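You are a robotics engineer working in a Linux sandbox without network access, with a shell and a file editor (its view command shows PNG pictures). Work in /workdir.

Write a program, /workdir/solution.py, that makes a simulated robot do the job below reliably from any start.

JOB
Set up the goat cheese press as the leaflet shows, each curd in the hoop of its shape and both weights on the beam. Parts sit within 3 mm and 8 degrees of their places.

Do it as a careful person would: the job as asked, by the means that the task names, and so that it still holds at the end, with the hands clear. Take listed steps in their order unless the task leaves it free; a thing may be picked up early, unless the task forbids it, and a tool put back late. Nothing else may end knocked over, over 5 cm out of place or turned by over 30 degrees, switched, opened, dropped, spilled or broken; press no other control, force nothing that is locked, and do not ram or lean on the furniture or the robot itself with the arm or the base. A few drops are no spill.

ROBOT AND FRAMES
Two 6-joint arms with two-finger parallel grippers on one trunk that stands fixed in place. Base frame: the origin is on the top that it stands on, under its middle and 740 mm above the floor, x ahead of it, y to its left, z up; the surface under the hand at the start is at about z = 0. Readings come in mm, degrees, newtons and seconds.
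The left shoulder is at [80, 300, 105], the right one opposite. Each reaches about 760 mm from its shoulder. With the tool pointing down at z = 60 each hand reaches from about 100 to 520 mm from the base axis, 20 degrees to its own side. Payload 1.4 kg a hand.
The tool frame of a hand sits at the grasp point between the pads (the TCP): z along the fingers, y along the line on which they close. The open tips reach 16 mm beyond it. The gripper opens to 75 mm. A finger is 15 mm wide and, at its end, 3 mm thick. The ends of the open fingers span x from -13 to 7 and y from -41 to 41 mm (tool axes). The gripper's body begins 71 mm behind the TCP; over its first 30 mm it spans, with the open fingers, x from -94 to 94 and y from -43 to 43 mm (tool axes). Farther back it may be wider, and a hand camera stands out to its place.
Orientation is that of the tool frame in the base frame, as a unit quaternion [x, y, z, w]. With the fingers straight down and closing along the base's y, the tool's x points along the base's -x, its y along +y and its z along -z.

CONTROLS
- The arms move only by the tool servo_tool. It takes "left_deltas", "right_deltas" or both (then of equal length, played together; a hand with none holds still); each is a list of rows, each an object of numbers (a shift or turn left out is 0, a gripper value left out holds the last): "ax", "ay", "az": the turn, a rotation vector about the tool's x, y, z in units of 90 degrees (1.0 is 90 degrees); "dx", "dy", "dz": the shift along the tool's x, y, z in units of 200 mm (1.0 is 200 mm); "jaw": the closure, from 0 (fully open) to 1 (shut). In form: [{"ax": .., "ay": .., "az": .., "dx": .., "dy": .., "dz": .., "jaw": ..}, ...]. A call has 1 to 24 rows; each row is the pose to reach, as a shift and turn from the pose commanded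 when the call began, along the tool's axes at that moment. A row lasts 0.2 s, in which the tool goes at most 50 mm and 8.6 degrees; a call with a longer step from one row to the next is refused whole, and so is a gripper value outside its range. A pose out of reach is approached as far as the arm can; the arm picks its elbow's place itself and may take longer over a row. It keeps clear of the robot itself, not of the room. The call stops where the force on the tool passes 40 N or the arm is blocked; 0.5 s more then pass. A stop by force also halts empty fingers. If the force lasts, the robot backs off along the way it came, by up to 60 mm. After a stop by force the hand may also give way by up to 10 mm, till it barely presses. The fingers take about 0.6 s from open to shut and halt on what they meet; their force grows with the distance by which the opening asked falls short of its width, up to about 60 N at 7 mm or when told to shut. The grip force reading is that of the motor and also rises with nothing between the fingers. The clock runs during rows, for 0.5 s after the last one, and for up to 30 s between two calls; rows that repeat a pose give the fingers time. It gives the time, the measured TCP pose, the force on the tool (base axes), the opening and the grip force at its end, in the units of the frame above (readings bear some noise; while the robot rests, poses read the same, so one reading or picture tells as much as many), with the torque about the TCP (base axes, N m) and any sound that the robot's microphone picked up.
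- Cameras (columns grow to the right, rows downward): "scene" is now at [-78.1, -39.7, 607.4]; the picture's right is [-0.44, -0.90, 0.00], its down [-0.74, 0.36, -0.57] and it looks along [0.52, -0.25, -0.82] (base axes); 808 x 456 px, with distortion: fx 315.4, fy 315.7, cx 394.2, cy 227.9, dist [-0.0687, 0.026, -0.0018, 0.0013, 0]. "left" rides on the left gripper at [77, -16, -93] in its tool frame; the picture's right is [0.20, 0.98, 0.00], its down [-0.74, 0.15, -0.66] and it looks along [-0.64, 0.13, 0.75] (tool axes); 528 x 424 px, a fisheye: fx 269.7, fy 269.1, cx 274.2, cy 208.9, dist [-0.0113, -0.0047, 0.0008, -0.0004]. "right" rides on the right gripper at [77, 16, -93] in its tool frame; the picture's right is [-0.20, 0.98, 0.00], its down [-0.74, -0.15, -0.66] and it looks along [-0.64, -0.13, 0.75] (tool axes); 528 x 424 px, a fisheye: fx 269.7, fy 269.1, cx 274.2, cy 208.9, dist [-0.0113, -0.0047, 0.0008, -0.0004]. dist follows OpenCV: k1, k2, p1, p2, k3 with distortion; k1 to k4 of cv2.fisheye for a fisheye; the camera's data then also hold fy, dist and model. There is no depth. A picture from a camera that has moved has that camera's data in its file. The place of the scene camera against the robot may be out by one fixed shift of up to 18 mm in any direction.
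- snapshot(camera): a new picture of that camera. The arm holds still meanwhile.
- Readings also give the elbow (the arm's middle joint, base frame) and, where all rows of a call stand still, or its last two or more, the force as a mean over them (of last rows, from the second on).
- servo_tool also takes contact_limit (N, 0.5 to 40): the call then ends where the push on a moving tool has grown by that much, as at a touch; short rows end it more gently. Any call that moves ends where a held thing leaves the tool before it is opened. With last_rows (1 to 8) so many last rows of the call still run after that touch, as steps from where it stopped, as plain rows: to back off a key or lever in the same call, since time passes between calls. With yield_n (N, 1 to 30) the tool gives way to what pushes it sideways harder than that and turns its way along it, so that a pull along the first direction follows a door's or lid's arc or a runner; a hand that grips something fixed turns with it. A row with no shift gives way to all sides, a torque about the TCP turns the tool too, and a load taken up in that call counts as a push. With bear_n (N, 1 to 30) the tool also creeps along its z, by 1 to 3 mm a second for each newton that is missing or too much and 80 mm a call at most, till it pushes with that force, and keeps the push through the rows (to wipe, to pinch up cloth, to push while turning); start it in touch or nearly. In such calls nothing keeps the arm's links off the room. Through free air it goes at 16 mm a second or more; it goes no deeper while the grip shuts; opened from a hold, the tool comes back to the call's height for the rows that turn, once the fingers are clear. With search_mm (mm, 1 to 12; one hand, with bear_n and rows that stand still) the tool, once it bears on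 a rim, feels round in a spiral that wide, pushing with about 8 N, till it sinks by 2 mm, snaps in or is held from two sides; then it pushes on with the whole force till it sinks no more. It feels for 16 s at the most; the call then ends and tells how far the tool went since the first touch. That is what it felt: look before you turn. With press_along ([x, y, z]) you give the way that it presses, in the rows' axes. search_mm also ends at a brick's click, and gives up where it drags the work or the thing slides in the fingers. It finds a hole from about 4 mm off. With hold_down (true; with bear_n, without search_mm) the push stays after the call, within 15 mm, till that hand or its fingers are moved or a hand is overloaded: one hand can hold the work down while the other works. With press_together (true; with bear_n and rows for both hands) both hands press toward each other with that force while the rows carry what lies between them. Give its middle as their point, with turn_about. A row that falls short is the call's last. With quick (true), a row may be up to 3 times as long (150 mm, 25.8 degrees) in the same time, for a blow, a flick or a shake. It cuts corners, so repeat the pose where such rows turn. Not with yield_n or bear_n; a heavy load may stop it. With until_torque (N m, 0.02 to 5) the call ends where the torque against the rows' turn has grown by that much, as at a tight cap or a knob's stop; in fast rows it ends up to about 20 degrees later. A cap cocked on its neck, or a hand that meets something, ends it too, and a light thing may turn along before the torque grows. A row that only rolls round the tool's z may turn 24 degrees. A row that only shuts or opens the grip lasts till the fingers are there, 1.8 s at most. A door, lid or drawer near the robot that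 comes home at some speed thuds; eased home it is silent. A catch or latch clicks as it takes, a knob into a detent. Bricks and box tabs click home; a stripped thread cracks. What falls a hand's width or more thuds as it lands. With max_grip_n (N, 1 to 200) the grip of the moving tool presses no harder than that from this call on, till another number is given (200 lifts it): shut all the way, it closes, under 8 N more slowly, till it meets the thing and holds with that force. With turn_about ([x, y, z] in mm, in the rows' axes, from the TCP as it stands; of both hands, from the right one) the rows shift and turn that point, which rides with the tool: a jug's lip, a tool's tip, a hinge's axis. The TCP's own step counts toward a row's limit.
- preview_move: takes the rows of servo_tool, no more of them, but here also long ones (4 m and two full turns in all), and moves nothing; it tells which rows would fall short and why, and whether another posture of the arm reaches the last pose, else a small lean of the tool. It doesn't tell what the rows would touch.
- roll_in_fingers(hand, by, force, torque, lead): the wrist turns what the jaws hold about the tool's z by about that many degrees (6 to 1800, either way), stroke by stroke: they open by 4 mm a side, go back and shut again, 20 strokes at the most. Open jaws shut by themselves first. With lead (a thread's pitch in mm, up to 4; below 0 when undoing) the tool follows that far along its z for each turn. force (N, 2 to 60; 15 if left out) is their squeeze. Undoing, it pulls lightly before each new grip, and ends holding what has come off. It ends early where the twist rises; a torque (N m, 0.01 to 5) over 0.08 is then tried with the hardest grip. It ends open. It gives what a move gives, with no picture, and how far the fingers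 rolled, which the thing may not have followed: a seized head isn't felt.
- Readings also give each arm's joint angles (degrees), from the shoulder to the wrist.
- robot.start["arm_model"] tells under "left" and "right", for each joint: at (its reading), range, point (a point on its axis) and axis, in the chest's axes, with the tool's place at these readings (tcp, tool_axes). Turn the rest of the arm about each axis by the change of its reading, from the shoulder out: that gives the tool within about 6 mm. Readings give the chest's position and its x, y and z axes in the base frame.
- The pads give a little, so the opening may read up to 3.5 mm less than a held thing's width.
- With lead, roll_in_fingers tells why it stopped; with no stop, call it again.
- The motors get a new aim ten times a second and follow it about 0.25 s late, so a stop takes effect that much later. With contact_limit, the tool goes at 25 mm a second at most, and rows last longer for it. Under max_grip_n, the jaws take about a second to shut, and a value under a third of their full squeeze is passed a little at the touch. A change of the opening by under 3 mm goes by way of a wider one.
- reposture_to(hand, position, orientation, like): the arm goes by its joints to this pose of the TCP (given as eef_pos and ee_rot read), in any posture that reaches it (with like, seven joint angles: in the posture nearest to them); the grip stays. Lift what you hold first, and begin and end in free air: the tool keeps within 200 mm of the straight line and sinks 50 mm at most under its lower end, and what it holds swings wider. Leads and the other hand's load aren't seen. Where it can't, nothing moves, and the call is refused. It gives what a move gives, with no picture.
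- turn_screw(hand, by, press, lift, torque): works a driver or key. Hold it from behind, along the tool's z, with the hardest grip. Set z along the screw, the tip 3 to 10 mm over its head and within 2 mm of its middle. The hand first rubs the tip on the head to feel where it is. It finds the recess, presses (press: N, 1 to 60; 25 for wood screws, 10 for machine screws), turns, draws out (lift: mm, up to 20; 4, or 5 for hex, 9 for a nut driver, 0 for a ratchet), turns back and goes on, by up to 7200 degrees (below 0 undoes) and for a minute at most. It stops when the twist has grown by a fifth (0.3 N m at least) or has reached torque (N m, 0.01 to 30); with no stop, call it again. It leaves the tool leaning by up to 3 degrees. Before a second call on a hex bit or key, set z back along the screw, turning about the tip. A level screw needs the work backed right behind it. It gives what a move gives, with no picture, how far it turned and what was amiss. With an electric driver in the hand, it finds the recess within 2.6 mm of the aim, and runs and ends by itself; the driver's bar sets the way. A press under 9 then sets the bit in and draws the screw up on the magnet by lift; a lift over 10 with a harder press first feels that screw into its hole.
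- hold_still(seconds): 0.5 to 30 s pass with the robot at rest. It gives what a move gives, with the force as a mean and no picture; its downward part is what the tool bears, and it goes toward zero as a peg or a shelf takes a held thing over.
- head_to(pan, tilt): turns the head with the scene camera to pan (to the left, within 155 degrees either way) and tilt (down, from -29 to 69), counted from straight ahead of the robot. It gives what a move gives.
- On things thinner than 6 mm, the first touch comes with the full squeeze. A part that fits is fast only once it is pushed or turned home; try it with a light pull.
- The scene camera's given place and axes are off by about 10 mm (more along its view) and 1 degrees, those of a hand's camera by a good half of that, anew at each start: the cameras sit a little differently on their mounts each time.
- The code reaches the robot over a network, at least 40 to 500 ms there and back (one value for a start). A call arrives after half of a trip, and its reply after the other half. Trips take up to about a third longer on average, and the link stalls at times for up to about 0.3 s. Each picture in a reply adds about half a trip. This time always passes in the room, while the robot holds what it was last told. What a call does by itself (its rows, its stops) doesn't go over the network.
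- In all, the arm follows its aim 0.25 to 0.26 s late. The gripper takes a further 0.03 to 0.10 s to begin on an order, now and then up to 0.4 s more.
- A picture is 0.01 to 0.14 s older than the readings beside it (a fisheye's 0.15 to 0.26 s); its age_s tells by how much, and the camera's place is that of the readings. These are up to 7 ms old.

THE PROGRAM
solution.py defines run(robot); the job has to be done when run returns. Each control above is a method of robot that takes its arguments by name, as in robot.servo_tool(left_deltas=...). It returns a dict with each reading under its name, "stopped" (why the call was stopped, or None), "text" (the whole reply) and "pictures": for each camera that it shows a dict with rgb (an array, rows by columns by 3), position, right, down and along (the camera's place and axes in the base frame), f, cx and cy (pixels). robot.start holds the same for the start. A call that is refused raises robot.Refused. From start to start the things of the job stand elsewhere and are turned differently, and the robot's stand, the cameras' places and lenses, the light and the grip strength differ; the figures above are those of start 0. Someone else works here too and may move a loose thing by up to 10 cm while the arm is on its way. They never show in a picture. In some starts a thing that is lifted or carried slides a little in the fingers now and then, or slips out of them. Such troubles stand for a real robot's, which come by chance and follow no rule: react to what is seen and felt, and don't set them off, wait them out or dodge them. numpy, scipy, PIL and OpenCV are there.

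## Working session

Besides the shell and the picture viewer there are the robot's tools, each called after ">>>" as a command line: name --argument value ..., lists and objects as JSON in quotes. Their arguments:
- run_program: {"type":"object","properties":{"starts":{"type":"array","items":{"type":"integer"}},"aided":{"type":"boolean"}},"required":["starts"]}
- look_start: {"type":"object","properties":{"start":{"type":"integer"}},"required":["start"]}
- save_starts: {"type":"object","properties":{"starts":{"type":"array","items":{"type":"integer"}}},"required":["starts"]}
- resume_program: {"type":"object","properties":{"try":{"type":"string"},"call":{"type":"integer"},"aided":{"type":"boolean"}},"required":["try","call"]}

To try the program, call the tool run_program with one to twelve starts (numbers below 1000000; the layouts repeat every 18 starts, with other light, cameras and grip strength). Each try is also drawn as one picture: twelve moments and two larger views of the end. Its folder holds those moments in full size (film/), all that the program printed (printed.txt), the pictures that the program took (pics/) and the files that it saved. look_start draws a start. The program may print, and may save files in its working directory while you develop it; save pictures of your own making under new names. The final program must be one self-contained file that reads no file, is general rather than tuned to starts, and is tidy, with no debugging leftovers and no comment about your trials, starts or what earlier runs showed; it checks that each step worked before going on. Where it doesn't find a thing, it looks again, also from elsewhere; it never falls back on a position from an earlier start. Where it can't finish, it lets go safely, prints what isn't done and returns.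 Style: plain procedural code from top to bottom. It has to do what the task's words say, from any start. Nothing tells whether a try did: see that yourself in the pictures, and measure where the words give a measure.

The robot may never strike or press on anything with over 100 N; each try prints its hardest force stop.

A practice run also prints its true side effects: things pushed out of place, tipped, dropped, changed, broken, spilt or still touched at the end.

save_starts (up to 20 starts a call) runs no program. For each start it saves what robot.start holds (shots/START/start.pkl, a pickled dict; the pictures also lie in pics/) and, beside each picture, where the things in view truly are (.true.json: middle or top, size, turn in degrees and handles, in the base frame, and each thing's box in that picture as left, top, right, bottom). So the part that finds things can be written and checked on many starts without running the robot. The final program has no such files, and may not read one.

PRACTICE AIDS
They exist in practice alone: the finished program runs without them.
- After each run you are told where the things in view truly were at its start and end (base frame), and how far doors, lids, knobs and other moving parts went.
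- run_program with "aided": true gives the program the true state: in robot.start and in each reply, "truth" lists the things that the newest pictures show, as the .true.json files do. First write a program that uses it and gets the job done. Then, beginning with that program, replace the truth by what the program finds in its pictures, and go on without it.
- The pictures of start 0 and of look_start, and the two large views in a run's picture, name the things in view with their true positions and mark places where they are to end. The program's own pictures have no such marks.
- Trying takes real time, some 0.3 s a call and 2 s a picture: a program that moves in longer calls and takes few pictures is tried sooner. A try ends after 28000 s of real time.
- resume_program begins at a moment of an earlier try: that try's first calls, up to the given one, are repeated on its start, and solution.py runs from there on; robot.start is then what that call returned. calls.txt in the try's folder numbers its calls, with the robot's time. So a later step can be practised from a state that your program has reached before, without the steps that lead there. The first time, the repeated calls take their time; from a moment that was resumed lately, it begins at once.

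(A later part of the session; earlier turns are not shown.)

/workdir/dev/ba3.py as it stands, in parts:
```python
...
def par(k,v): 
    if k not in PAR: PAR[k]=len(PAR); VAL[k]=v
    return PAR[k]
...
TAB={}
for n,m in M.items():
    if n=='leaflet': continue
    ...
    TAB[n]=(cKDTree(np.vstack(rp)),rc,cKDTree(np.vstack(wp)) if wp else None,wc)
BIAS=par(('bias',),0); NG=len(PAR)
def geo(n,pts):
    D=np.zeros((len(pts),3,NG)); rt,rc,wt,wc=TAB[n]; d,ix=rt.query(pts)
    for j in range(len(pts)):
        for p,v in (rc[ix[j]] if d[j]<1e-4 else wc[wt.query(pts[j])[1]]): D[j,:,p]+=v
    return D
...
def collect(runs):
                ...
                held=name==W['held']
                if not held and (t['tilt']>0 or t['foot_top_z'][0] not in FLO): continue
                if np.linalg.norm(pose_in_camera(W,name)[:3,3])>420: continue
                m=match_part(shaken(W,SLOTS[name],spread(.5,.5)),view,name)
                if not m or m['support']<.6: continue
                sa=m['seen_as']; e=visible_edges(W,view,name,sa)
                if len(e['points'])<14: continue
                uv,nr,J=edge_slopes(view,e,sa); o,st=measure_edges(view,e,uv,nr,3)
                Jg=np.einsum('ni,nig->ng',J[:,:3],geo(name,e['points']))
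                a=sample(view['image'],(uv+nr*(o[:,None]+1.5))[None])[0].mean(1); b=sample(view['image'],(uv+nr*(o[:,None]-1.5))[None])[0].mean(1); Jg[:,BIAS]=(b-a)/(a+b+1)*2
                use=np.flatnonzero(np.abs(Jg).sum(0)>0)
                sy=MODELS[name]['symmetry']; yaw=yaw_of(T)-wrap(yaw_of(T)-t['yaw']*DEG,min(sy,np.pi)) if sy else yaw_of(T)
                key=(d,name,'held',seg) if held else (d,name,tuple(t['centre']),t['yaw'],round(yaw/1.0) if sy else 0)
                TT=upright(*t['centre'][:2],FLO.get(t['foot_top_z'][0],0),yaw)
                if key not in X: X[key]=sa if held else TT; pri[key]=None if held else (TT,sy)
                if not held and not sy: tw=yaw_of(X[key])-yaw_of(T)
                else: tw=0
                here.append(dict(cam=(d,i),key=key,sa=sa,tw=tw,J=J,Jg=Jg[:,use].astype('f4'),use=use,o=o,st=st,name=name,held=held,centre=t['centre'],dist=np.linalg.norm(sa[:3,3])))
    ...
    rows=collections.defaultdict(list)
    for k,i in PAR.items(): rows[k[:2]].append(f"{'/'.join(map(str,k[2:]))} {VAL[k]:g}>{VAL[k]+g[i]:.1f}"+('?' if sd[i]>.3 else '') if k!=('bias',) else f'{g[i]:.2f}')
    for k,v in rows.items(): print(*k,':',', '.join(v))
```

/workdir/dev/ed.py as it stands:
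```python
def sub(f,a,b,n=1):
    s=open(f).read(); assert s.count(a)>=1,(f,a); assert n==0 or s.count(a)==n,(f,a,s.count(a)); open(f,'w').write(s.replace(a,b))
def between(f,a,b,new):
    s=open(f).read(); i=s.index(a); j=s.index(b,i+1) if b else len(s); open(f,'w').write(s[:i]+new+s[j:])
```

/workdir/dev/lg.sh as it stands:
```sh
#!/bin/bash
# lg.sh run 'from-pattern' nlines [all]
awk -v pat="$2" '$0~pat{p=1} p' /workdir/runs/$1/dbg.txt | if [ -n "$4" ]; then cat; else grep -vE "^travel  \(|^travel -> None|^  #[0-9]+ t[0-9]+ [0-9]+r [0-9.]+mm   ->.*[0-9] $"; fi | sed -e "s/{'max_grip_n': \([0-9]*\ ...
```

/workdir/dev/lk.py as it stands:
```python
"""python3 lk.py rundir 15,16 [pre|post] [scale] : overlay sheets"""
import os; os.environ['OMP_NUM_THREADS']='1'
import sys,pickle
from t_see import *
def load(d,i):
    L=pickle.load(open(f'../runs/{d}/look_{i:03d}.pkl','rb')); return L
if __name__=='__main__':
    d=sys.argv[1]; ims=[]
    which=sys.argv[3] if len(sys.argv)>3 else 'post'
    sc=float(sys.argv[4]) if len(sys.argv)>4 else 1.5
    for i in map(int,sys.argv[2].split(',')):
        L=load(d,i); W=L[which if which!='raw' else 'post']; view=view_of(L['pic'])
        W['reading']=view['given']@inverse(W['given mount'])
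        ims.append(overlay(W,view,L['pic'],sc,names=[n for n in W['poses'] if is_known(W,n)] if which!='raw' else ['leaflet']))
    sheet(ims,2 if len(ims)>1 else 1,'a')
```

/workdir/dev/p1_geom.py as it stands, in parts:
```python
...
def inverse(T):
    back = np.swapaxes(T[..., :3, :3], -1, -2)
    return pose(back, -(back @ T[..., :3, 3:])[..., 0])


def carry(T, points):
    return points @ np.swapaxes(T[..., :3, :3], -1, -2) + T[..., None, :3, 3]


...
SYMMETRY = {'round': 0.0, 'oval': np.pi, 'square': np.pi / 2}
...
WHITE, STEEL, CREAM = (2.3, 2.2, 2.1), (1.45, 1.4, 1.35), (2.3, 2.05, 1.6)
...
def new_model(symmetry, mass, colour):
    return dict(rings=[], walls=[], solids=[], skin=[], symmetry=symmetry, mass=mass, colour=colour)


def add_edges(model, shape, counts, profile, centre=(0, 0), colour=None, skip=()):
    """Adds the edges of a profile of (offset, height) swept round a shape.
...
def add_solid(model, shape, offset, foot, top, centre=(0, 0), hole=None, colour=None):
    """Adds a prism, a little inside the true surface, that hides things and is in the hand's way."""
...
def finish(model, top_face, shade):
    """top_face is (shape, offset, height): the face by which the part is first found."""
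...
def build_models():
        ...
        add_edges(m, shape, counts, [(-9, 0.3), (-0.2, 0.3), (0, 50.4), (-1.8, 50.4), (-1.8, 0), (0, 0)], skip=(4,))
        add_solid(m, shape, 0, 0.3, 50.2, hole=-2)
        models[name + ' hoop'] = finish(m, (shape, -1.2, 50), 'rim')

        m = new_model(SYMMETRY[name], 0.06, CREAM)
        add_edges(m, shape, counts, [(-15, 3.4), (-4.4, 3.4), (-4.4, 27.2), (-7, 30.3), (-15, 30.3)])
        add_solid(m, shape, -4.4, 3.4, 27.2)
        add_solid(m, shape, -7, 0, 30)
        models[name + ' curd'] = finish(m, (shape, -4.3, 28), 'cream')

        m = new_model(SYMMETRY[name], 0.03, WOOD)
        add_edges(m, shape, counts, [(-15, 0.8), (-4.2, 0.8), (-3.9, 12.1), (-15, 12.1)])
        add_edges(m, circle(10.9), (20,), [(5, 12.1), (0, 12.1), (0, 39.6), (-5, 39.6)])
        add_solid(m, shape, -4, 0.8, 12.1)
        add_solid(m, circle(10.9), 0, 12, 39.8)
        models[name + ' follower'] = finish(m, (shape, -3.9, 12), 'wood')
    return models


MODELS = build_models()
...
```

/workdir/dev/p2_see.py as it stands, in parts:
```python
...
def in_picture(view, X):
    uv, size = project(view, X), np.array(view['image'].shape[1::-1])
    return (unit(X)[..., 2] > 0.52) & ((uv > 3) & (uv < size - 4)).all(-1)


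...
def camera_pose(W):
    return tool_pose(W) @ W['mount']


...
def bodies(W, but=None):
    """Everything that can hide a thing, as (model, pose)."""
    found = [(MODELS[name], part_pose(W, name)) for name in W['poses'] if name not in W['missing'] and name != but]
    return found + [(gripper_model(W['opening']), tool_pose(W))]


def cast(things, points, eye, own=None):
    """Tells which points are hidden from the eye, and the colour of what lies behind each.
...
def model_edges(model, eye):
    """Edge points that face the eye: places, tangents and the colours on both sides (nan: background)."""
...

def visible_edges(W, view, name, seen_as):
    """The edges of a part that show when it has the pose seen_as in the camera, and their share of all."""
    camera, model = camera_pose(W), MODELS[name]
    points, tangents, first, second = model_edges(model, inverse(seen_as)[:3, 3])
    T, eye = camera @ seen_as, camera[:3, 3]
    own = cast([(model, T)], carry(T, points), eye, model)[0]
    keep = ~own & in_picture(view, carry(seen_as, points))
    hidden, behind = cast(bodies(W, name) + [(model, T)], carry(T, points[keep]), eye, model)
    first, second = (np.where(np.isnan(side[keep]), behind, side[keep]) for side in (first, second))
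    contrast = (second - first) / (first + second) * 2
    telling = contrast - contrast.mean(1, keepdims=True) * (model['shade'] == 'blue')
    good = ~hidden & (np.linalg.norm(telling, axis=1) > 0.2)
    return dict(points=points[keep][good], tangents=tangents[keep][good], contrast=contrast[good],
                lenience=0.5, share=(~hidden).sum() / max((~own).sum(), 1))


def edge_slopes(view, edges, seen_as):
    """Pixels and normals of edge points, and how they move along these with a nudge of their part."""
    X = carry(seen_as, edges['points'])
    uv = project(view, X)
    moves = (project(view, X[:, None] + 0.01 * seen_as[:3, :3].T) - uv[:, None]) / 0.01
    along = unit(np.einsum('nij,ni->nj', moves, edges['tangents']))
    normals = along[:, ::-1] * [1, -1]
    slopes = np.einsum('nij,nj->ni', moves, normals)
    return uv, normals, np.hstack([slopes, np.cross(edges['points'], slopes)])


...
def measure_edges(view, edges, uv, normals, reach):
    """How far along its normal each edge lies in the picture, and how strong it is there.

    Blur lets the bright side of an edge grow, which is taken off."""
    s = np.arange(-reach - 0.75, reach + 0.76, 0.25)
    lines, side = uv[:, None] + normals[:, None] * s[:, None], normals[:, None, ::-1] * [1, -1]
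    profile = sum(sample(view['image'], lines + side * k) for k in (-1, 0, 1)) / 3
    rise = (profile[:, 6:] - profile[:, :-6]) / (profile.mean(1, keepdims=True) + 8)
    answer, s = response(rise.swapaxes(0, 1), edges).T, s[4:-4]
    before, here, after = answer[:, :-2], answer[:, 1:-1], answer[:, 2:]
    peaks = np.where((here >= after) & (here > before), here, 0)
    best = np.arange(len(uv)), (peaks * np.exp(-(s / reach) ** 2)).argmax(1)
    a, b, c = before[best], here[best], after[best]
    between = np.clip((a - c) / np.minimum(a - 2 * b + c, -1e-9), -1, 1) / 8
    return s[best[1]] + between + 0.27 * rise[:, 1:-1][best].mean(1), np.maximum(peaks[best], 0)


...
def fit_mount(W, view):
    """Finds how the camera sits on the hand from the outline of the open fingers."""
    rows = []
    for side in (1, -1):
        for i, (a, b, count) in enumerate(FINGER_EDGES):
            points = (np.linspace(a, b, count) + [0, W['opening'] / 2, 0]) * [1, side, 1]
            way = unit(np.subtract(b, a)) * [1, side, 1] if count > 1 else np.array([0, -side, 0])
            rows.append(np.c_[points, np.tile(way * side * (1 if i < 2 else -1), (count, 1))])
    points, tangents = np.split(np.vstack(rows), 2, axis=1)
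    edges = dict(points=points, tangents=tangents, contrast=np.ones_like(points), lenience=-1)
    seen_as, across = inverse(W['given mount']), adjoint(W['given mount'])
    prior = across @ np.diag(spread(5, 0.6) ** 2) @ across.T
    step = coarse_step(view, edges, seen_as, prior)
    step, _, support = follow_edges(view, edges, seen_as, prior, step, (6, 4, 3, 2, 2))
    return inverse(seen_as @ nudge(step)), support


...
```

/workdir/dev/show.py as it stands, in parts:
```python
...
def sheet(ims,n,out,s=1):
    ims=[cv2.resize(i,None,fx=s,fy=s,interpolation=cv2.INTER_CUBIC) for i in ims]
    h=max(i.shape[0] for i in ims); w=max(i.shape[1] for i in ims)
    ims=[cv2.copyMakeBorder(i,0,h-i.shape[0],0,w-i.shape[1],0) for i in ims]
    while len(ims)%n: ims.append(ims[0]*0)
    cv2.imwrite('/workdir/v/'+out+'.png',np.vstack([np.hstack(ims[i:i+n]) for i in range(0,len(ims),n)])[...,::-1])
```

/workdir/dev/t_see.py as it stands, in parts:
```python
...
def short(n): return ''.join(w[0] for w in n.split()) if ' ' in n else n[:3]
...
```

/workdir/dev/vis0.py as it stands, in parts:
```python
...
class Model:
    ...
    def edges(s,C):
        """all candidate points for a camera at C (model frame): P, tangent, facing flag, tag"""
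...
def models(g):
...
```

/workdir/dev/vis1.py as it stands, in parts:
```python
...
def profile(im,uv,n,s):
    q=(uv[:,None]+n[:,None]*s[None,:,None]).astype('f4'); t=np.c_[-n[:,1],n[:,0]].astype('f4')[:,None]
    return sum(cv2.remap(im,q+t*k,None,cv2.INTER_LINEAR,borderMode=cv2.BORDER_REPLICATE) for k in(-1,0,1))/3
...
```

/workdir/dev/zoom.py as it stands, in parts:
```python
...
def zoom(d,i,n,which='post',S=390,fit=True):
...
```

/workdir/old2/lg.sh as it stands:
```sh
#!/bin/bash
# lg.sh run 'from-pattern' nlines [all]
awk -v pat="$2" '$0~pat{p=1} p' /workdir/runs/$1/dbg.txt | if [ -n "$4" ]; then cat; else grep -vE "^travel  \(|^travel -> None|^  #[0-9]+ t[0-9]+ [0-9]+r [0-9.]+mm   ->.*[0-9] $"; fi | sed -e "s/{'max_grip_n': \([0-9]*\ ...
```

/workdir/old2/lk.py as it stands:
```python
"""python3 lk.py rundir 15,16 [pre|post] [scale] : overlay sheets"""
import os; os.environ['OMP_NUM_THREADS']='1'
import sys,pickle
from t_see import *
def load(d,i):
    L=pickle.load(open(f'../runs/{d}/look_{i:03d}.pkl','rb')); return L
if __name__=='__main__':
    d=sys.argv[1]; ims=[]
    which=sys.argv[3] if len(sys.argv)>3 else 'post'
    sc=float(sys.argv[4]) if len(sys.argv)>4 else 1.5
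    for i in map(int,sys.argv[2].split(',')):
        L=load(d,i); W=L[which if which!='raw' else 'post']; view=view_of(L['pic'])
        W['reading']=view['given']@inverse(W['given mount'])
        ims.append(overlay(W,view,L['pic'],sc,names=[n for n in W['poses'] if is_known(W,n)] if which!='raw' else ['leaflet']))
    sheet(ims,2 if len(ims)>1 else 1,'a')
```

>>> run_program --starts '[0,3,5,6,7,8]' --aided true

```text
start 0: the program ran to its end; ended at 372 s after 225 calls; force stops 0; side effects: none; picture: runs/011_start0/film.png
truly, at the start (base frame, mm): cheese press base middle [310.0, -290.0, 76.0], turned -96.0 degrees; whey tray middle [452.0, -115.0, 8.0], turned -89.0 degrees; round drain plate middle [244.0, -54.0, 8.0], turned -67.0 degrees; round cheese hoop middle [137.0, -471.0, 25.0], turned -114.0 degrees; round curd middle [317.0, -724.0, 23.0], turned -87.0 degrees; round follower middle [337.0, 66.0, 20.0], turned -71.0 degrees; oval drain plate middle [239.0, -512.0, 8.0], turned -73.0 degrees; oval cheese hoop middle [231.0, 61.0, 25.0], turned -82.0 degrees; oval curd middle [402.0, -730.0, 23.0], turned -103.0 degrees; oval follower middle [352.0, -586.0, 20.0], turned -73.0 degrees; square drain plate middle [355.0, -68.0, 8.0], turned -84.0 degrees; square cheese hoop middle [357.0, -502.0, 25.0], turned -96.0 degrees; square curd middle [232.0, -719.0, 23.0], turned -90.0 degrees; square follower middle [316.0, 176.0, 20.0], turned -109.0 degrees; press beam middle [436.0, -454.0, 20.0], turned -87.0 degrees; iron weight middle [459.0, 63.0, 16.0], turned -102.0 degrees
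truly, at the end (base frame, mm): cheese press base middle [310.0, -290.0, 76.0], turned -96.0 degrees; whey tray middle [311.0, -289.0, 30.0], turned -95.0 degrees; round drain plate middle [319.0, -211.0, 34.0], turned -162.0 degrees; round cheese hoop middle [137.0, -471.0, 25.0], turned -114.0 degrees; round curd middle [317.0, -724.0, 23.0], turned -87.0 degrees; round follower middle [337.0, 66.0, 20.0], turned -71.0 degrees; oval cheese hoop middle [231.0, 61.0, 25.0], turned -82.0 degrees; square drain plate middle [305.0, -366.0, 34.0], turned 175.0 degrees; square cheese hoop middle [357.0, -502.0, 25.0], turned -96.0 degrees; square curd middle [232.0, -719.0, 23.0], turned -90.0 degrees; square follower middle [316.0, 176.0, 20.0], turned -109.0 degrees; press beam middle [436.0, -454.0, 20.0], turned -87.0 degrees; iron weight middle [459.0, 63.0, 16.0], turned -102.0 degrees; iron weight middle [528.0, -298.0, 16.0], turned -107.0 degrees; cheese press leaflet middle [690.0, -133.0, 133.0], turned -90.0 degrees
tray True [0.8 -0.0 0.1 -0.1] call 47
square plate True [1.3 0.3 0.0 1.0] call 88
round plate False [2.3 8.8 7.3 0.0] call 223
Not done: round plate, oval plate, square hoop, round hoop, oval hoop, square curd, round curd, oval curd, square follower, round follower, oval follower, beam, first weight, second weight
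real 544 sim 372.2 calls 225 looks 52

start 3: the program ran to its end; ended at 350 s after 202 calls; force stops 0; side effects: none; picture: runs/011_start3/film.png
truly, at the start (base frame, mm): cheese press base middle [308.0, -272.0, 76.0], turned -92.0 degrees; whey tray middle [456.0, -132.0, 8.0], turned -97.0 degrees; round drain plate middle [177.0, -150.0, 8.0], turned -58.0 degrees; round cheese hoop middle [183.0, -558.0, 25.0], turned -97.0 degrees; round curd middle [305.0, -734.0, 23.0], turned -75.0 degrees; round follower middle [346.0, 34.0, 20.0], turned -103.0 degrees; oval drain plate middle [163.0, -464.0, 8.0], turned -79.0 degrees; oval cheese hoop middle [231.0, 56.0, 25.0], turned -127.0 degrees; oval curd middle [389.0, -722.0, 23.0], turned -91.0 degrees; oval follower middle [256.0, -590.0, 20.0], turned -103.0 degrees; square drain plate middle [347.0, -53.0, 8.0], turned -82.0 degrees; square cheese hoop middle [341.0, -501.0, 25.0], turned -70.0 degrees; square curd middle [221.0, -745.0, 23.0], turned -78.0 degrees; square follower middle [355.0, 154.0, 20.0], turned -106.0 degrees; press beam middle [453.0, -485.0, 20.0], turned -81.0 degrees; iron weight middle [441.0, 96.0, 16.0], turned -72.0 degrees
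truly, at the end (base frame, mm): cheese press base middle [308.0, -272.0, 76.0], turned -92.0 degrees; whey tray middle [308.0, -271.0, 30.0], turned -91.0 degrees; round drain plate middle [310.0, -193.0, 34.0], turned -157.0 degrees; round cheese hoop middle [183.0, -558.0, 25.0], turned -97.0 degrees; round curd middle [305.0, -734.0, 23.0], turned -75.0 degrees; round follower middle [346.0, 34.0, 20.0], turned -103.0 degrees; oval drain plate middle [163.0, -464.0, 8.0], turned -79.0 degrees; oval cheese hoop middle [231.0, 56.0, 25.0], turned -127.0 degrees; square drain plate middle [308.0, -349.0, 34.0], turned 179.0 degrees; square cheese hoop middle [341.0, -501.0, 25.0], turned -70.0 degrees; square curd middle [221.0, -745.0, 23.0], turned -78.0 degrees; square follower middle [355.0, 154.0, 20.0], turned -106.0 degrees; press beam middle [453.0, -485.0, 20.0], turned -81.0 degrees; iron weight middle [441.0, 96.0, 16.0], turned -72.0 degrees; iron weight middle [568.0, -449.0, 16.0], turned -99.0 degrees; cheese press leaflet middle [648.0, -122.0, 133.0], turned -93.0 degrees
tray True [0.6 -0.1 0.1 -0.1] call 45
square plate True [0.9 0.1 0.1 -0.6] call 69
round plate False [3.0 7.9 7.2 0.0] call 201
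Not done: round plate, oval plate, square hoop, round hoop, oval hoop, square curd, round curd, oval curd, square follower, round follower, oval follower, beam, first weight, second weight
real 536 sim 349.5 calls 202 looks 49

start 5: the program ran to its end; ended at 358 s after 194 calls; force stops 0; side effects: none; picture: runs/011_start5/film.png
truly, at the start (base frame, mm): cheese press base middle [235.0, -276.0, 76.0], turned -77.0 degrees; whey tray middle [430.0, -152.0, 8.0], turned -95.0 degrees; round drain plate middle [212.0, -60.0, 8.0], turned -86.0 degrees; round cheese hoop middle [196.0, -599.0, 25.0], turned -81.0 degrees; round curd middle [207.0, -708.0, 23.0], turned -76.0 degrees; round follower middle [236.0, 32.0, 20.0], turned -69.0 degrees; oval drain plate middle [120.0, -527.0, 8.0], turned -83.0 degrees; oval cheese hoop middle [122.0, 6.0, 25.0], turned -73.0 degrees; oval curd middle [291.0, -697.0, 23.0], turned -92.0 degrees; oval follower middle [313.0, -597.0, 20.0], turned -77.0 degrees; square drain plate middle [300.0, -55.0, 8.0], turned -99.0 degrees; square cheese hoop middle [237.0, -513.0, 25.0], turned -73.0 degrees; square curd middle [123.0, -718.0, 23.0], turned -79.0 degrees; square follower middle [305.0, 133.0, 20.0], turned -114.0 degrees; press beam middle [407.0, -467.0, 20.0], turned -88.0 degrees; iron weight middle [423.0, 82.0, 16.0], turned -120.0 degrees
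truly, at the end (base frame, mm): cheese press base middle [235.0, -276.0, 76.0], turned -77.0 degrees; whey tray middle [236.0, -275.0, 30.0], turned -77.0 degrees; round drain plate middle [219.0, -198.0, 34.0], turned -174.0 degrees; round cheese hoop middle [196.0, -599.0, 25.0], turned -81.0 degrees; round curd middle [207.0, -708.0, 23.0], turned -76.0 degrees; round follower middle [236.0, 32.0, 20.0], turned -69.0 degrees; oval drain plate middle [120.0, -527.0, 8.0], turned -83.0 degrees; oval cheese hoop middle [122.0, 6.0, 25.0], turned -73.0 degrees; square drain plate middle [253.0, -351.0, 34.0], turned -77.0 degrees; square curd middle [123.0, -718.0, 23.0], turned -79.0 degrees; square follower middle [305.0, 133.0, 20.0], turned -114.0 degrees; press beam middle [407.0, -467.0, 20.0], turned -88.0 degrees; iron weight middle [423.0, 82.0, 16.0], turned -120.0 degrees; iron weight middle [501.0, -461.0, 16.0], turned -58.0 degrees; cheese press leaflet middle [638.0, -65.0, 133.0], turned -91.0 degrees
tray True [1.1 -0.0 0.0 0.2] call 38
square plate True [1.6 0.3 0.1 0.3] call 66
round plate False [2.7 8.0 5.9 0.0] call 193
Not done: round plate, oval plate, square hoop, round hoop, oval hoop, square curd, round curd, oval curd, square follower, round follower, oval follower, beam, first weight, second weight
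real 506 sim 358.0 calls 194 looks 46

start 6: the program ran to its end; ended at 377 s after 192 calls; force stops 0; side effects: none; picture: runs/011_start6/film.png
truly, at the start (base frame, mm): cheese press base middle [266.0, -283.0, 76.0], turned -86.0 degrees; whey tray middle [451.0, -84.0, 8.0], turned -87.0 degrees; round drain plate middle [186.0, -48.0, 8.0], turned -77.0 degrees; round cheese hoop middle [150.0, -607.0, 25.0], turned -106.0 degrees; round curd middle [379.0, -727.0, 23.0], turned -88.0 degrees; round follower middle [348.0, 35.0, 20.0], turned -83.0 degrees; oval drain plate middle [224.0, -505.0, 8.0], turned -95.0 degrees; oval cheese hoop middle [263.0, 51.0, 25.0], turned -128.0 degrees; oval curd middle [463.0, -735.0, 23.0], turned -104.0 degrees; oval follower middle [346.0, -617.0, 20.0], turned -79.0 degrees; square drain plate middle [343.0, -57.0, 8.0], turned -85.0 degrees; square cheese hoop middle [355.0, -488.0, 25.0], turned -85.0 degrees; square curd middle [294.0, -720.0, 23.0], turned -91.0 degrees; square follower middle [319.0, 147.0, 20.0], turned -63.0 degrees; press beam middle [440.0, -422.0, 20.0], turned -85.0 degrees; iron weight middle [434.0, 95.0, 16.0], turned -99.0 degrees
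truly, at the end (base frame, mm): cheese press base middle [266.0, -283.0, 76.0], turned -86.0 degrees; whey tray middle [268.0, -284.0, 30.0], turned -86.0 degrees; round drain plate middle [263.0, -206.0, 34.0], turned 175.0 degrees; round cheese hoop middle [150.0, -607.0, 25.0], turned -106.0 degrees; round follower middle [348.0, 35.0, 20.0], turned -83.0 degrees; oval cheese hoop middle [263.0, 51.0, 25.0], turned -128.0 degrees; square drain plate middle [273.0, -362.0, 34.0], turned -177.0 degrees; square cheese hoop middle [355.0, -488.0, 25.0], turned -85.0 degrees; square curd middle [294.0, -720.0, 23.0], turned -91.0 degrees; square follower middle [319.0, 147.0, 20.0], turned -63.0 degrees; press beam middle [440.0, -422.0, 20.0], turned -85.0 degrees; iron weight middle [434.0, 95.0, 16.0], turned -99.0 degrees; iron weight middle [535.0, -447.0, 16.0], turned -93.0 degrees; cheese press leaflet middle [654.0, -10.0, 133.0], turned -92.0 degrees
tray True [0.8 -0.0 0.0 -0.2] call 42
square plate True [0.8 0.4 0.0 -0.1] call 68
round plate False [1.9 8.7 6.4 0.0] call 190
Not done: round plate, oval plate, square hoop, round hoop, oval hoop, square curd, round curd, oval curd, square follower, round follower, oval follower, beam, first weight, second weight
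real 545 sim 377.0 calls 192 looks 45

start 7: the program ran to its end; ended at 506 s after 287 calls; force stops 0; side effects: none; picture: runs/011_start7/film.png
truly, at the start (base frame, mm): cheese press base middle [279.0, -285.0, 76.0], turned -101.0 degrees; whey tray middle [458.0, -166.0, 8.0], turned -92.0 degrees; round drain plate middle [218.0, -62.0, 8.0], turned -94.0 degrees; round cheese hoop middle [200.0, -628.0, 25.0], turned -87.0 degrees; round curd middle [428.0, -733.0, 23.0], turned -69.0 degrees; round follower middle [243.0, 58.0, 20.0], turned -90.0 degrees; oval drain plate middle [252.0, -512.0, 8.0], turned -80.0 degrees; oval cheese hoop middle [165.0, 41.0, 25.0], turned -101.0 degrees; oval curd middle [510.0, -711.0, 23.0], turned -85.0 degrees; oval follower middle [335.0, -608.0, 20.0], turned -97.0 degrees; square drain plate middle [356.0, -46.0, 8.0], turned -88.0 degrees; square cheese hoop middle [328.0, -511.0, 25.0], turned -86.0 degrees; square follower middle [306.0, 152.0, 20.0], turned -114.0 degrees; press beam middle [423.0, -477.0, 20.0], turned -90.0 degrees; iron weight middle [468.0, 59.0, 16.0], turned -76.0 degrees; iron weight middle [532.0, -455.0, 16.0], turned -122.0 degrees
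truly, at the end (base frame, mm): cheese press base middle [279.0, -285.0, 76.0], turned -101.0 degrees; whey tray middle [279.0, -284.0, 30.0], turned -100.0 degrees; round drain plate middle [293.0, -208.0, 34.0], turned 158.0 degrees; round cheese hoop middle [292.0, -208.0, 58.0], turned -67.0 degrees; round follower middle [243.0, 58.0, 20.0], turned -90.0 degrees; oval drain plate middle [278.0, -285.0, 34.0], turned 80.0 degrees; oval cheese hoop middle [278.0, -285.0, 58.0], turned -100.0 degrees; square drain plate middle [265.0, -360.0, 34.0], turned 170.0 degrees; square cheese hoop middle [265.0, -361.0, 58.0], turned -11.0 degrees; square curd middle [264.0, -360.0, 56.0], turned -11.0 degrees; square follower middle [306.0, 152.0, 20.0], turned -114.0 degrees; press beam middle [423.0, -477.0, 20.0], turned -90.0 degrees; iron weight middle [468.0, 59.0, 16.0], turned -76.0 degrees; iron weight middle [532.0, -455.0, 16.0], turned -122.0 degrees; cheese press leaflet middle [661.0, -36.0, 133.0], turned -93.0 degrees
tray True [0.7 -0.0 0.1 0.3] call 61
square plate True [2.0 0.4 0.1 -0.2] call 94
round plate True [0.9 0.3 0.1 0.0] call 129
oval plate True [1.5 0.4 0.1 0.3] call 158
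square hoop True [0.8 0.1 0.0 0.0] call 180
round hoop True [1.0 0.1 0.0 0.0] call 205
oval hoop True [0.3 0.1 0.0 0.4] call 242
square curd False [60.0 -30.2 3.4 -1.6] call 286
Not done: square curd, round curd, oval curd, square follower, round follower, oval follower, beam, first weight, second weight
real 838 sim 505.9 calls 287 looks 83

start 8: the program ran to its end; ended at 415 s after 231 calls; force stops 0; side effects: none; picture: runs/011_start8/film.png
truly, at the start (base frame, mm): cheese press base middle [269.0, -282.0, 76.0], turned -100.0 degrees; whey tray middle [461.0, -130.0, 8.0], turned -99.0 degrees; round drain plate middle [176.0, -45.0, 8.0], turned -49.0 degrees; round cheese hoop middle [238.0, -599.0, 25.0], turned -91.0 degrees; round curd middle [329.0, -733.0, 23.0], turned -62.0 degrees; round follower middle [355.0, 47.0, 20.0], turned -74.0 degrees; oval drain plate middle [213.0, -508.0, 8.0], turned -110.0 degrees; oval cheese hoop middle [255.0, 61.0, 25.0], turned -85.0 degrees; oval curd middle [408.0, -703.0, 23.0], turned -78.0 degrees; oval follower middle [305.0, -597.0, 20.0], turned -93.0 degrees; square drain plate middle [342.0, -40.0, 8.0], turned -86.0 degrees; square cheese hoop middle [328.0, -502.0, 25.0], turned -87.0 degrees; square curd middle [250.0, -764.0, 23.0], turned -65.0 degrees; square follower middle [295.0, 181.0, 20.0], turned -57.0 degrees; press beam middle [442.0, -459.0, 20.0], turned -95.0 degrees; iron weight middle [521.0, 72.0, 16.0], turned -86.0 degrees
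truly, at the end (base frame, mm): cheese press base middle [269.0, -282.0, 76.0], turned -100.0 degrees; whey tray middle [269.0, -281.0, 30.0], turned -99.0 degrees; round drain plate middle [282.0, -204.0, 34.0], turned -158.0 degrees; round cheese hoop middle [238.0, -599.0, 25.0], turned -91.0 degrees; round curd middle [329.0, -733.0, 23.0], turned -62.0 degrees; round follower middle [355.0, 47.0, 20.0], turned -74.0 degrees; oval drain plate middle [213.0, -508.0, 8.0], turned -110.0 degrees; oval cheese hoop middle [255.0, 61.0, 25.0], turned -85.0 degrees; square drain plate middle [256.0, -358.0, 34.0], turned 171.0 degrees; square cheese hoop middle [328.0, -502.0, 25.0], turned -87.0 degrees; square curd middle [250.0, -764.0, 23.0], turned -65.0 degrees; square follower middle [295.0, 181.0, 20.0], turned -57.0 degrees; press beam middle [442.0, -459.0, 20.0], turned -95.0 degrees; iron weight middle [521.0, 72.0, 16.0], turned -86.0 degrees; iron weight middle [525.0, -352.0, 16.0], turned -87.0 degrees; cheese press leaflet middle [672.0, -43.0, 133.0], turned -88.0 degrees
tray True [0.8 -0.0 0.1 0.2] call 71
square plate True [1.7 0.4 0.1 0.1] call 101
round plate False [2.1 10.4 6.9 0.0] call 229
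Not done: round plate, oval plate, square hoop, round hoop, oval hoop, square curd, round curd, oval curd, square follower, round follower, oval follower, beam, first weight, second weight
real 606 sim 414.8 calls 231 looks 60
```

```bash
cd /workdir; dev/lg.sh 011_start3 'put_in_place round plate' 44 | cut -c1-150; dev/lg.sh 011_start7 'put_in_place square curd' 50 | cut -c1-150 | tail -32
```

```text
put_in_place round plate (call 69, real 245s)
pick_up round plate (call 69, real 245s)
  #70 t145 2r 0.0mm 0.154 g200 -> [296.9 -351.7 103.9] F [1.1 1.4 0.4] op 63.4 0.1 
 L23 tra94/1 bas98/21 rp95/4 bea93/0   tool [177.8 -143.3 59.8]
close_on round plate (call 73, real 256s)
  #74 t155 5r 30.0mm  cl -> [178.6 -154.1 30.0] F [0.9 -0.8 0.8] op 63.4 0.0 
 L24 tra84/1 bas86/14 rp94/2   tool [177.9 -144.3 30.1]
  #77 t158 2r 0.0mm 0.288 g200 -> [178.7 -153.9 27.2] F [0.6 -1.2 -0.2] op 53.5 0.0 
  #79 t160 2r 0.0mm 1.0 g30 -> [178.6 -153.6 24.4] F [-0.9 -1.7 3.6] op 48.4 26.2 
close_on -> True
 L25 tra89/1 bas!61/35 rp94/1   tool [178.5 -142.4 35.8]
    rp vs seat [-132.2 46.0 -14.3] [0.2 0.0] inhand [0.3 -0.2 24.2]  | truth z [11.0, 26.0] tilt 0 err [-0.0 0.6 -0.0 -0.1]
pick_up -> True
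set_in_seat round plate (call 81, real 268s)
line_up round plate (call 83, real 283s)
 L26 tra76/1 bas91/4 rh70/3 op96/2 bea100/0 rp87/0   tool [310.1 -189.7 67.1]
    rp vs seat [-0.6 -0.9 16.7] [0.3 0.0] inhand [0.1 -0.3 24.5] [-0.0 0.1 0.0] | truth z [43.0, 58.0] tilt 0 err [0.5 -0.5 -1.0 -0.1]
 L27 tra83/4 bas94/5 rh71/3 op96/3 rp81/0 bea100/1   tool [311.2 -189.7 57.7]
    rp vs seat [0.4 -0.9 7.2] [0.1 0.0] inhand [0.1 -0.3 24.6] [-0.1 0.1 0.0] | truth z [34.0, 49.0] tilt 0 err [0.5 -0.5 -0.5 -0.1]
 L28 tra82/5 bas94/2 rh77/4 op96/1 rp73/0 bea100/0   tool [311.3 -188.7 57.5]
    rp vs seat [0.6 0.3 7.1] [0.3 0.0] inhand [0.1 -0.3 24.5] [-0.1 0.3 0.0] | truth z [34.0, 49.0] tilt 0 err [0.6 -0.5 -0.6 -0.0]
 L29 tra81/0 bas95/2 rh85/5 op96/1 bea97/0 rp69/0   tool [310.2 -189.4 57.7]
    rp vs seat [-0.6 -0.6 7.3] [0.4 0.0] inhand [0.2 -0.3 24.4] [-0.0 0.5 0.0] | truth z [34.0, 49.0] tilt 0 err [0.4 -0.4 -0.4 -0.0]
 L30 tra79/1 bas94/2 rh69/4 op95/1 bea100/0 rp76/0   tool [310.7 -189.2 57.9]
    rp vs seat [0.1 -0.3 7.4] [0.2 0.0] inhand [0.1 -0.3 24.5] [-0.1 0.4 0.0] | truth z [34.0, 49.0] tilt 0 err [0.1 -0.2 -1.3 -0.0]
line_up -> True
  #100 t187 3r 8.5mm  cl -> [307.3 -194.0 50.1] F [0.3 -0.1 -0.1] op 48.4 27.2 
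 L31 tra79/0 bas94/1 rh74/5 op98/1 bea100/0 rp75/0   tool [310.5 -189.4 50.5]
    rp vs seat [-0.0 -0.5 -0.0] [0.3 0.0] inhand [0.1 -0.3 24.5] [-0.1 0.3 0.0] | truth z [26.0, 42.0] tilt 1 err [-0.1 -0.4 -0.7 -0.0]
  #102 t189 2r 0.0mm 0.261 g200 -> [307.1 -194.0 49.6] F [0.2 -0.9 1.9] op 55.0 0.1 
set_in_seat -> True
inspect round plate (call 103, real 318s)
 L32 tra74/2 bas93/3 rh83/3 op98/0 rp+57/4 bea100/0   tool [332.8 -222.3 95.0]
    rp vs seat [-0.1 0.9 7.5] [1.6 0.0] | truth z [26.0, 41.0] tilt 0 err [-0.1 1.1 6.8 -0.0]
SEATED? round plate est False [0.9 7.5 1.6 0.0] true True [-0.0 -0.7 0.0 0.0 0.0]
 L33 tra72/2 bas94/1 rp98/5 sp89/1 fw97/1 lea100/1   tool [310.5 -223.8 151.5]
    rp vs seat [0.5 0.7 10.4] [2.1 0.0] | truth z [26.0, 41.0] tilt 0 err [0.6 1.0 9.6 -0.1]
SEATED? round plate est False [0.9 10.4 2.1 0.0] true True [-0.0 -0.7 0.0 0.0 0.0]
inspect -> False
 L34 tra75/1 bas95/1 rp98/1 sp93/0 fw97/0 lea100/0   tool [310.5 -223.8 151.6]
pick_up round plate (call 108, real 328s)
  #109 t199 2r 0.0mm 0.154 g200 -> [308.9 -224.9 152.1] F [1.4 -0.5 0.6] op 63.3 0.1 
 L35 tra75/2 bas90/3 rh80/3 of98/3 sc84/2 rp+23/7 op100/0 bea100/0 boa93/1 rc94/1 sp84/0   tool [313.2 -188.1 98.2]
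 L36 tra76/5 bas93/2 rh80/3 of99/2 sc79/2 rp93/6 op98/0 rc86/0 boa98/1 bea100/0   tool [312.8 -189.7 95.8]
 L75 tra85/0 rh89/0 oh95/0 bas93/0 of100/1 boa96/3 bea98/0 rc89/0 sh73/3 sc87/0 sw97/1 oc89/0 lea69/5   tool [271.5 -360.5 119.2]
    sc vs seat [0.2 -0.6 47.6] [0.1 0.1] inhand [8.6 -0.1 29.9] [0.3 -0.7 -0.1] | truth z [88.0, 119.0] tilt 1 err [3.7 -0.2 1.1 -0.8]
 L76 tra83/4 rh90/0 oh95/0 bas93/1 of100/1 boa92/2 bea99/0 rc89/0 sh72/2 sc87/0 sw97/1 lea!61/3 oc90/0   tool [271.6 -360.6 119.1]
    sc vs seat [0.1 -0.6 47.6] [0.1 -0.3] inhand [8.6 -0.1 29.8] [0.3 -0.6 -0.1] | truth z [88.0, 119.0] tilt 1 err [3.7 -0.2 1.1 -0.2]
line_up -> True
  #271 t465 5r 16.4mm  cl -> [258.3 -359.2 99.5] F [1.7 -1.5 1.2] op 43.2 8.7 
 L77 bas95/1 tra82/3 oh95/0 rh95/0 of100/1 rc90/1 boa94/3 bea99/0 sh!64/1 sw98/1 sc85/0 oc88/0 lea!42/13   tool [270.6 -360.6 103.1]
    sc vs seat [-0.9 -0.6 31.6] [0.1 0.2] inhand [8.7 -0.1 29.7] [0.3 -0.6 -0.1] | truth z [72.0, 103.0] tilt 1 err [3.6 -0.2 1.1 -0.7]
  #273 t466 2r 0.0mm 0.330 g200 -> [259.5 -358.9 100.1] F [-1.3 -0.4 0.6] op 50.2 0.1 
set_in_seat -> True
inspect square curd (call 274, real 785s)
 L78 bas94/1 bea99/0 tra80/1 oh94/1 rh88/0 of100/0 sh85/9 oc90/0 rc90/0 boa100/0 sc!45/2 fw100/1   tool [303.3 -366.4 124.1]
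    sc vs seat [-0.8 -0.6 -0.0] [0.0 0.2] | truth z [41.0, 71.0] tilt 0 err [3.6 -1.3 0.5 0.3]
 L79 bas97/1 tra81/2 bea99/1 oh83/0 sc!26/0 sh100/1 rh70/1 lea!20/0 sw97/0   tool [269.2 -322.8 165.9]
    sc vs seat [-0.8 -0.6 -0.0] [0.0 0.2] | truth z [41.0, 71.0] tilt 0 err [3.6 -1.2 0.5 0.3]
inspect -> False
 L80 bas97/1 tra80/2 bea99/1 oh82/0 sh100/1 rh75/1 lea!18/0 sw97/0  MISSING {'square curd'} tool [269.2 -322.7 165.9]
 L81 bea99/0 bas89/1 tra85/3 sh96/3 oc90/0 sw98/1 rc90/0 boa97/0 oh100/0 of100/0  MISSING {'square curd'} tool [247.7 -369.4 194.8]
 L82 bas89/1 tra74/0 bea99/0 sh91/2 oh75/0 rh92/1 boa94/1 of99/1 oc90/0 rc90/0 fw98/1 lea!43/8 sw97/0  MISSING {'square curd'} tool [239.8 -300.1 189.
 L83 bea97/1 bas94/0 of100/0 oc90/0 rc90/0 boa99/0 tra92/1 fw97/0 lea!52/10 sh91/1 sw98/1 rh96/0 new sc  tool [360.3 -298.9 205.0]
pick_up square curd (call 286, real 833s)
pick_up -> False
pick_up square curd (call 286, real 833s)
pick_up -> False
pick_up square curd (call 286, real 833s)
pick_up -> False
pick_up square curd (call 286, real 833s)
pick_up -> False
pick_up square curd (call 286, real 833s)
pick_up -> False
pick_up square curd (call 286, real 833s)
pick_up -> False
```

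```bash
cd /workdir/dev; cat >> zoom.py <<'E'
E
cat > z2.py <<'E'
"""python3 z2.py run:look:part[:pre][:nofit] ..."""
from zoom import *
FULL={short(n):n for n in NAMES}; ims=[]
for a in sys.argv[1:]:
    d,i,n,*o=a.split(':'); ims+=zoom(d,int(i),FULL[n],'pre' if 'pre' in o else 'post',330,'nofit' not in o)
sheet(ims,4,'a')
E
OMP_NUM_THREADS=1 python3 z2.py 011_start3:32:rp:pre:nofit 011_start3:32:rp 011_start3:33:rp 011_start3:29:rp 011_start7:78:sc 011_start7:79:sc
```

```text
(no output)
```

View /workdir/v/a.png

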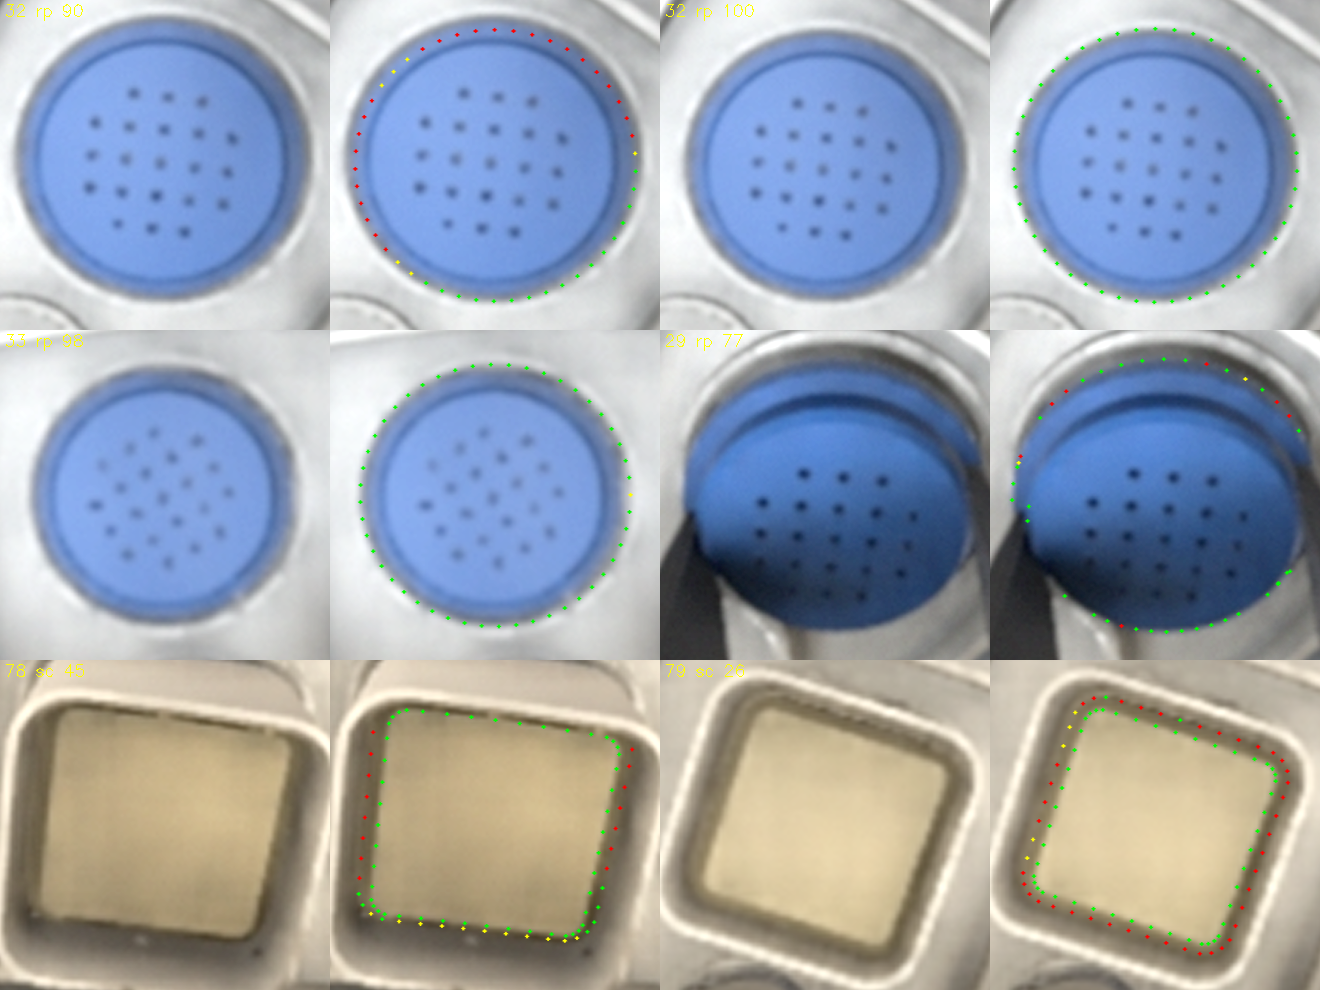

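```bash
cd /workdir/dev; python3 - <<'E'
from ed import *
f='p2_see.py'
between(f,"def visible_edges","def edge_slopes",'''def visible_edges(W, view, name, seen_as):
    """The edges of a part that show when it has the pose seen_as in the camera, and their share of all.

    Blue parts are told by their tint alone, which shadows leave as it is."""
    camera, model = camera_pose(W), MODELS[name]
    model = model.get('sunk', model) if name in W['seated'] else model
    points, tangents, first, second = model_edges(model, inverse(seen_as)[:3, 3])
    T, eye = camera @ seen_as, camera[:3, 3]
    own = cast([(model, T)], carry(T, points), eye, model)[0]
    keep = ~own & in_picture(view, carry(seen_as, points))
    hidden, behind = cast(bodies(W, name) + [(model, T)], carry(T, points[keep]), eye, model)
    first, second = (np.where(np.isnan(side[keep]), behind, side[keep]) for side in (first, second))
    contrast, by_tint = (second - first) / (first + second) * 2, model['shade'] == 'blue'
    contrast -= contrast.mean(1, keepdims=True) * by_tint
    good = ~hidden & (np.linalg.norm(contrast, axis=1) > 0.2)
    return dict(points=points[keep][good], tangents=tangents[keep][good], contrast=contrast[good],
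                lenience=0.5, by_tint=by_tint, share=(~hidden).sum() / max((~own).sum(), 1))


''')
sub(f,"    rise = (profile[:, 6:] - profile[:, :-6]) / (profile.mean(1, keepdims=True) + 8)\n","""    usual = (profile[:, 6:] + profile[:, :-6]) / 2 if edges['by_tint'] else profile.mean(1, keepdims=True)
    rise = (profile[:, 6:] - profile[:, :-6]) / (usual + 8)
""")
sub(f,"contrast=np.ones_like(points), lenience=-1)","contrast=np.ones_like(points), lenience=-1, by_tint=False)")
f='p1_geom.py'
sub(f,"""        models[name + ' curd'] = finish(m, (shape, -4.3, 28), 'cream')
""","""        models[name + ' curd'] = finish(m, (shape, -4.3, 28), 'cream')
        # In the shade of its hoop only the top face of a curd shows.
        m['sunk'] = new_model(SYMMETRY[name], 0.06, CREAM)
        add_edges(m['sunk'], shape, counts, [(-7, 20), (-7, 30.3), (-15, 30.3)])
        add_solid(m['sunk'], shape, -7, 0, 30)
        finish(m['sunk'], (shape, -7, 30), 'cream')
""")
f='ba3.py'
sub(f,"for n,m in M.items():","for n,m in list(M.items())+[(n+' sunk',m['sunk']) for n,m in M.items() if 'sunk' in m]:")
sub(f,"BIAS=par(('bias',),0);","BIAS=par(('bias',),0); BB=par(('bias','blue','px'),0);")
sub(f,"geo(name,e['points'])","geo(name+' sunk'*(name in W['seated'] and 'curd' in name),e['points'])")
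sub(f,"Jg[:,BIAS]=","Jg[:,BB if 'plate' in name else BIAS]=")
sub(f,"f\"{'/'.join(map(str,k[2:]))} {VAL[k]:g}>{VAL[k]+g[i]:.1f}\"","f\"{'/'.join(map(str,k[2:]))} {VAL[k]:g}>{VAL[k]+g[i]:.2f}\"")
sub(f,"    for k,v in rows.items(): print","    for k,v in rows.items():\n        if k[0] in os.environ.get('SHOW',k[0]): print")
E
SHOW="plate sunk bias shape" python3 ba3.py 008_start2 008_start4 011_start7:79 011_start3:31 011_start0:36 011_start5:30 011_start6:29
```

```text
{'base': 0.17, 'plate': 0.18, 'follower': 0.15, 'hoop': 0.19, 'beam': 0.1, 'tray': 0.24, 'weight': 0.2, 'curd': 0.16, 'board': 0.59}
shape base157.6 : a(only) 157.6>157.55
at base : base5/0/140.0 140>139.98, base9/0/140.0 140>140.01, base3/0/90 90>90.04, base3/1/54.4 54.4>54.34, base3/0/124.5 124.5>124.48, base3/1/25 25>24.96
shape tray120.5 : a(only) 120.5>120.50, r 12.6>12.54
at tray : round/0/78.0 -78>-77.92, oval/0/1.0 1>1.05, square/0/78.0 78>78.05
shape oval : a 35>34.95, b 22.5>22.46
shape square : a 26>25.99, r 10.3>10.20
shape beam158.0 : a(only) 158>157.96
at beam : beam5.9/0/140.0 140>139.91, beam4.45/0/45.0 45>45.02
shape board124.4 : a(only) 124.4>123.85?
plate S : 1/off -0.2>-0.54, 1/z 0.8>0.90, 2/off 0>-0.01, 2/z 7.4>7.31, 3/off -3.8>-3.80?, 3/z 7.4>7.40?, 4/off -3.8>-3.74, 4/z 13.3>13.20, 5/off -5.5>-5.26, 5/z 15.3>15.25, wall0/off -0.2>-0.28, wall1/off -3.8>-3.83
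sunk S : 1/off -7>-7.09, 1/z 30.3>30.40
bias : 0.06
bias blue : px 0>1.33
```

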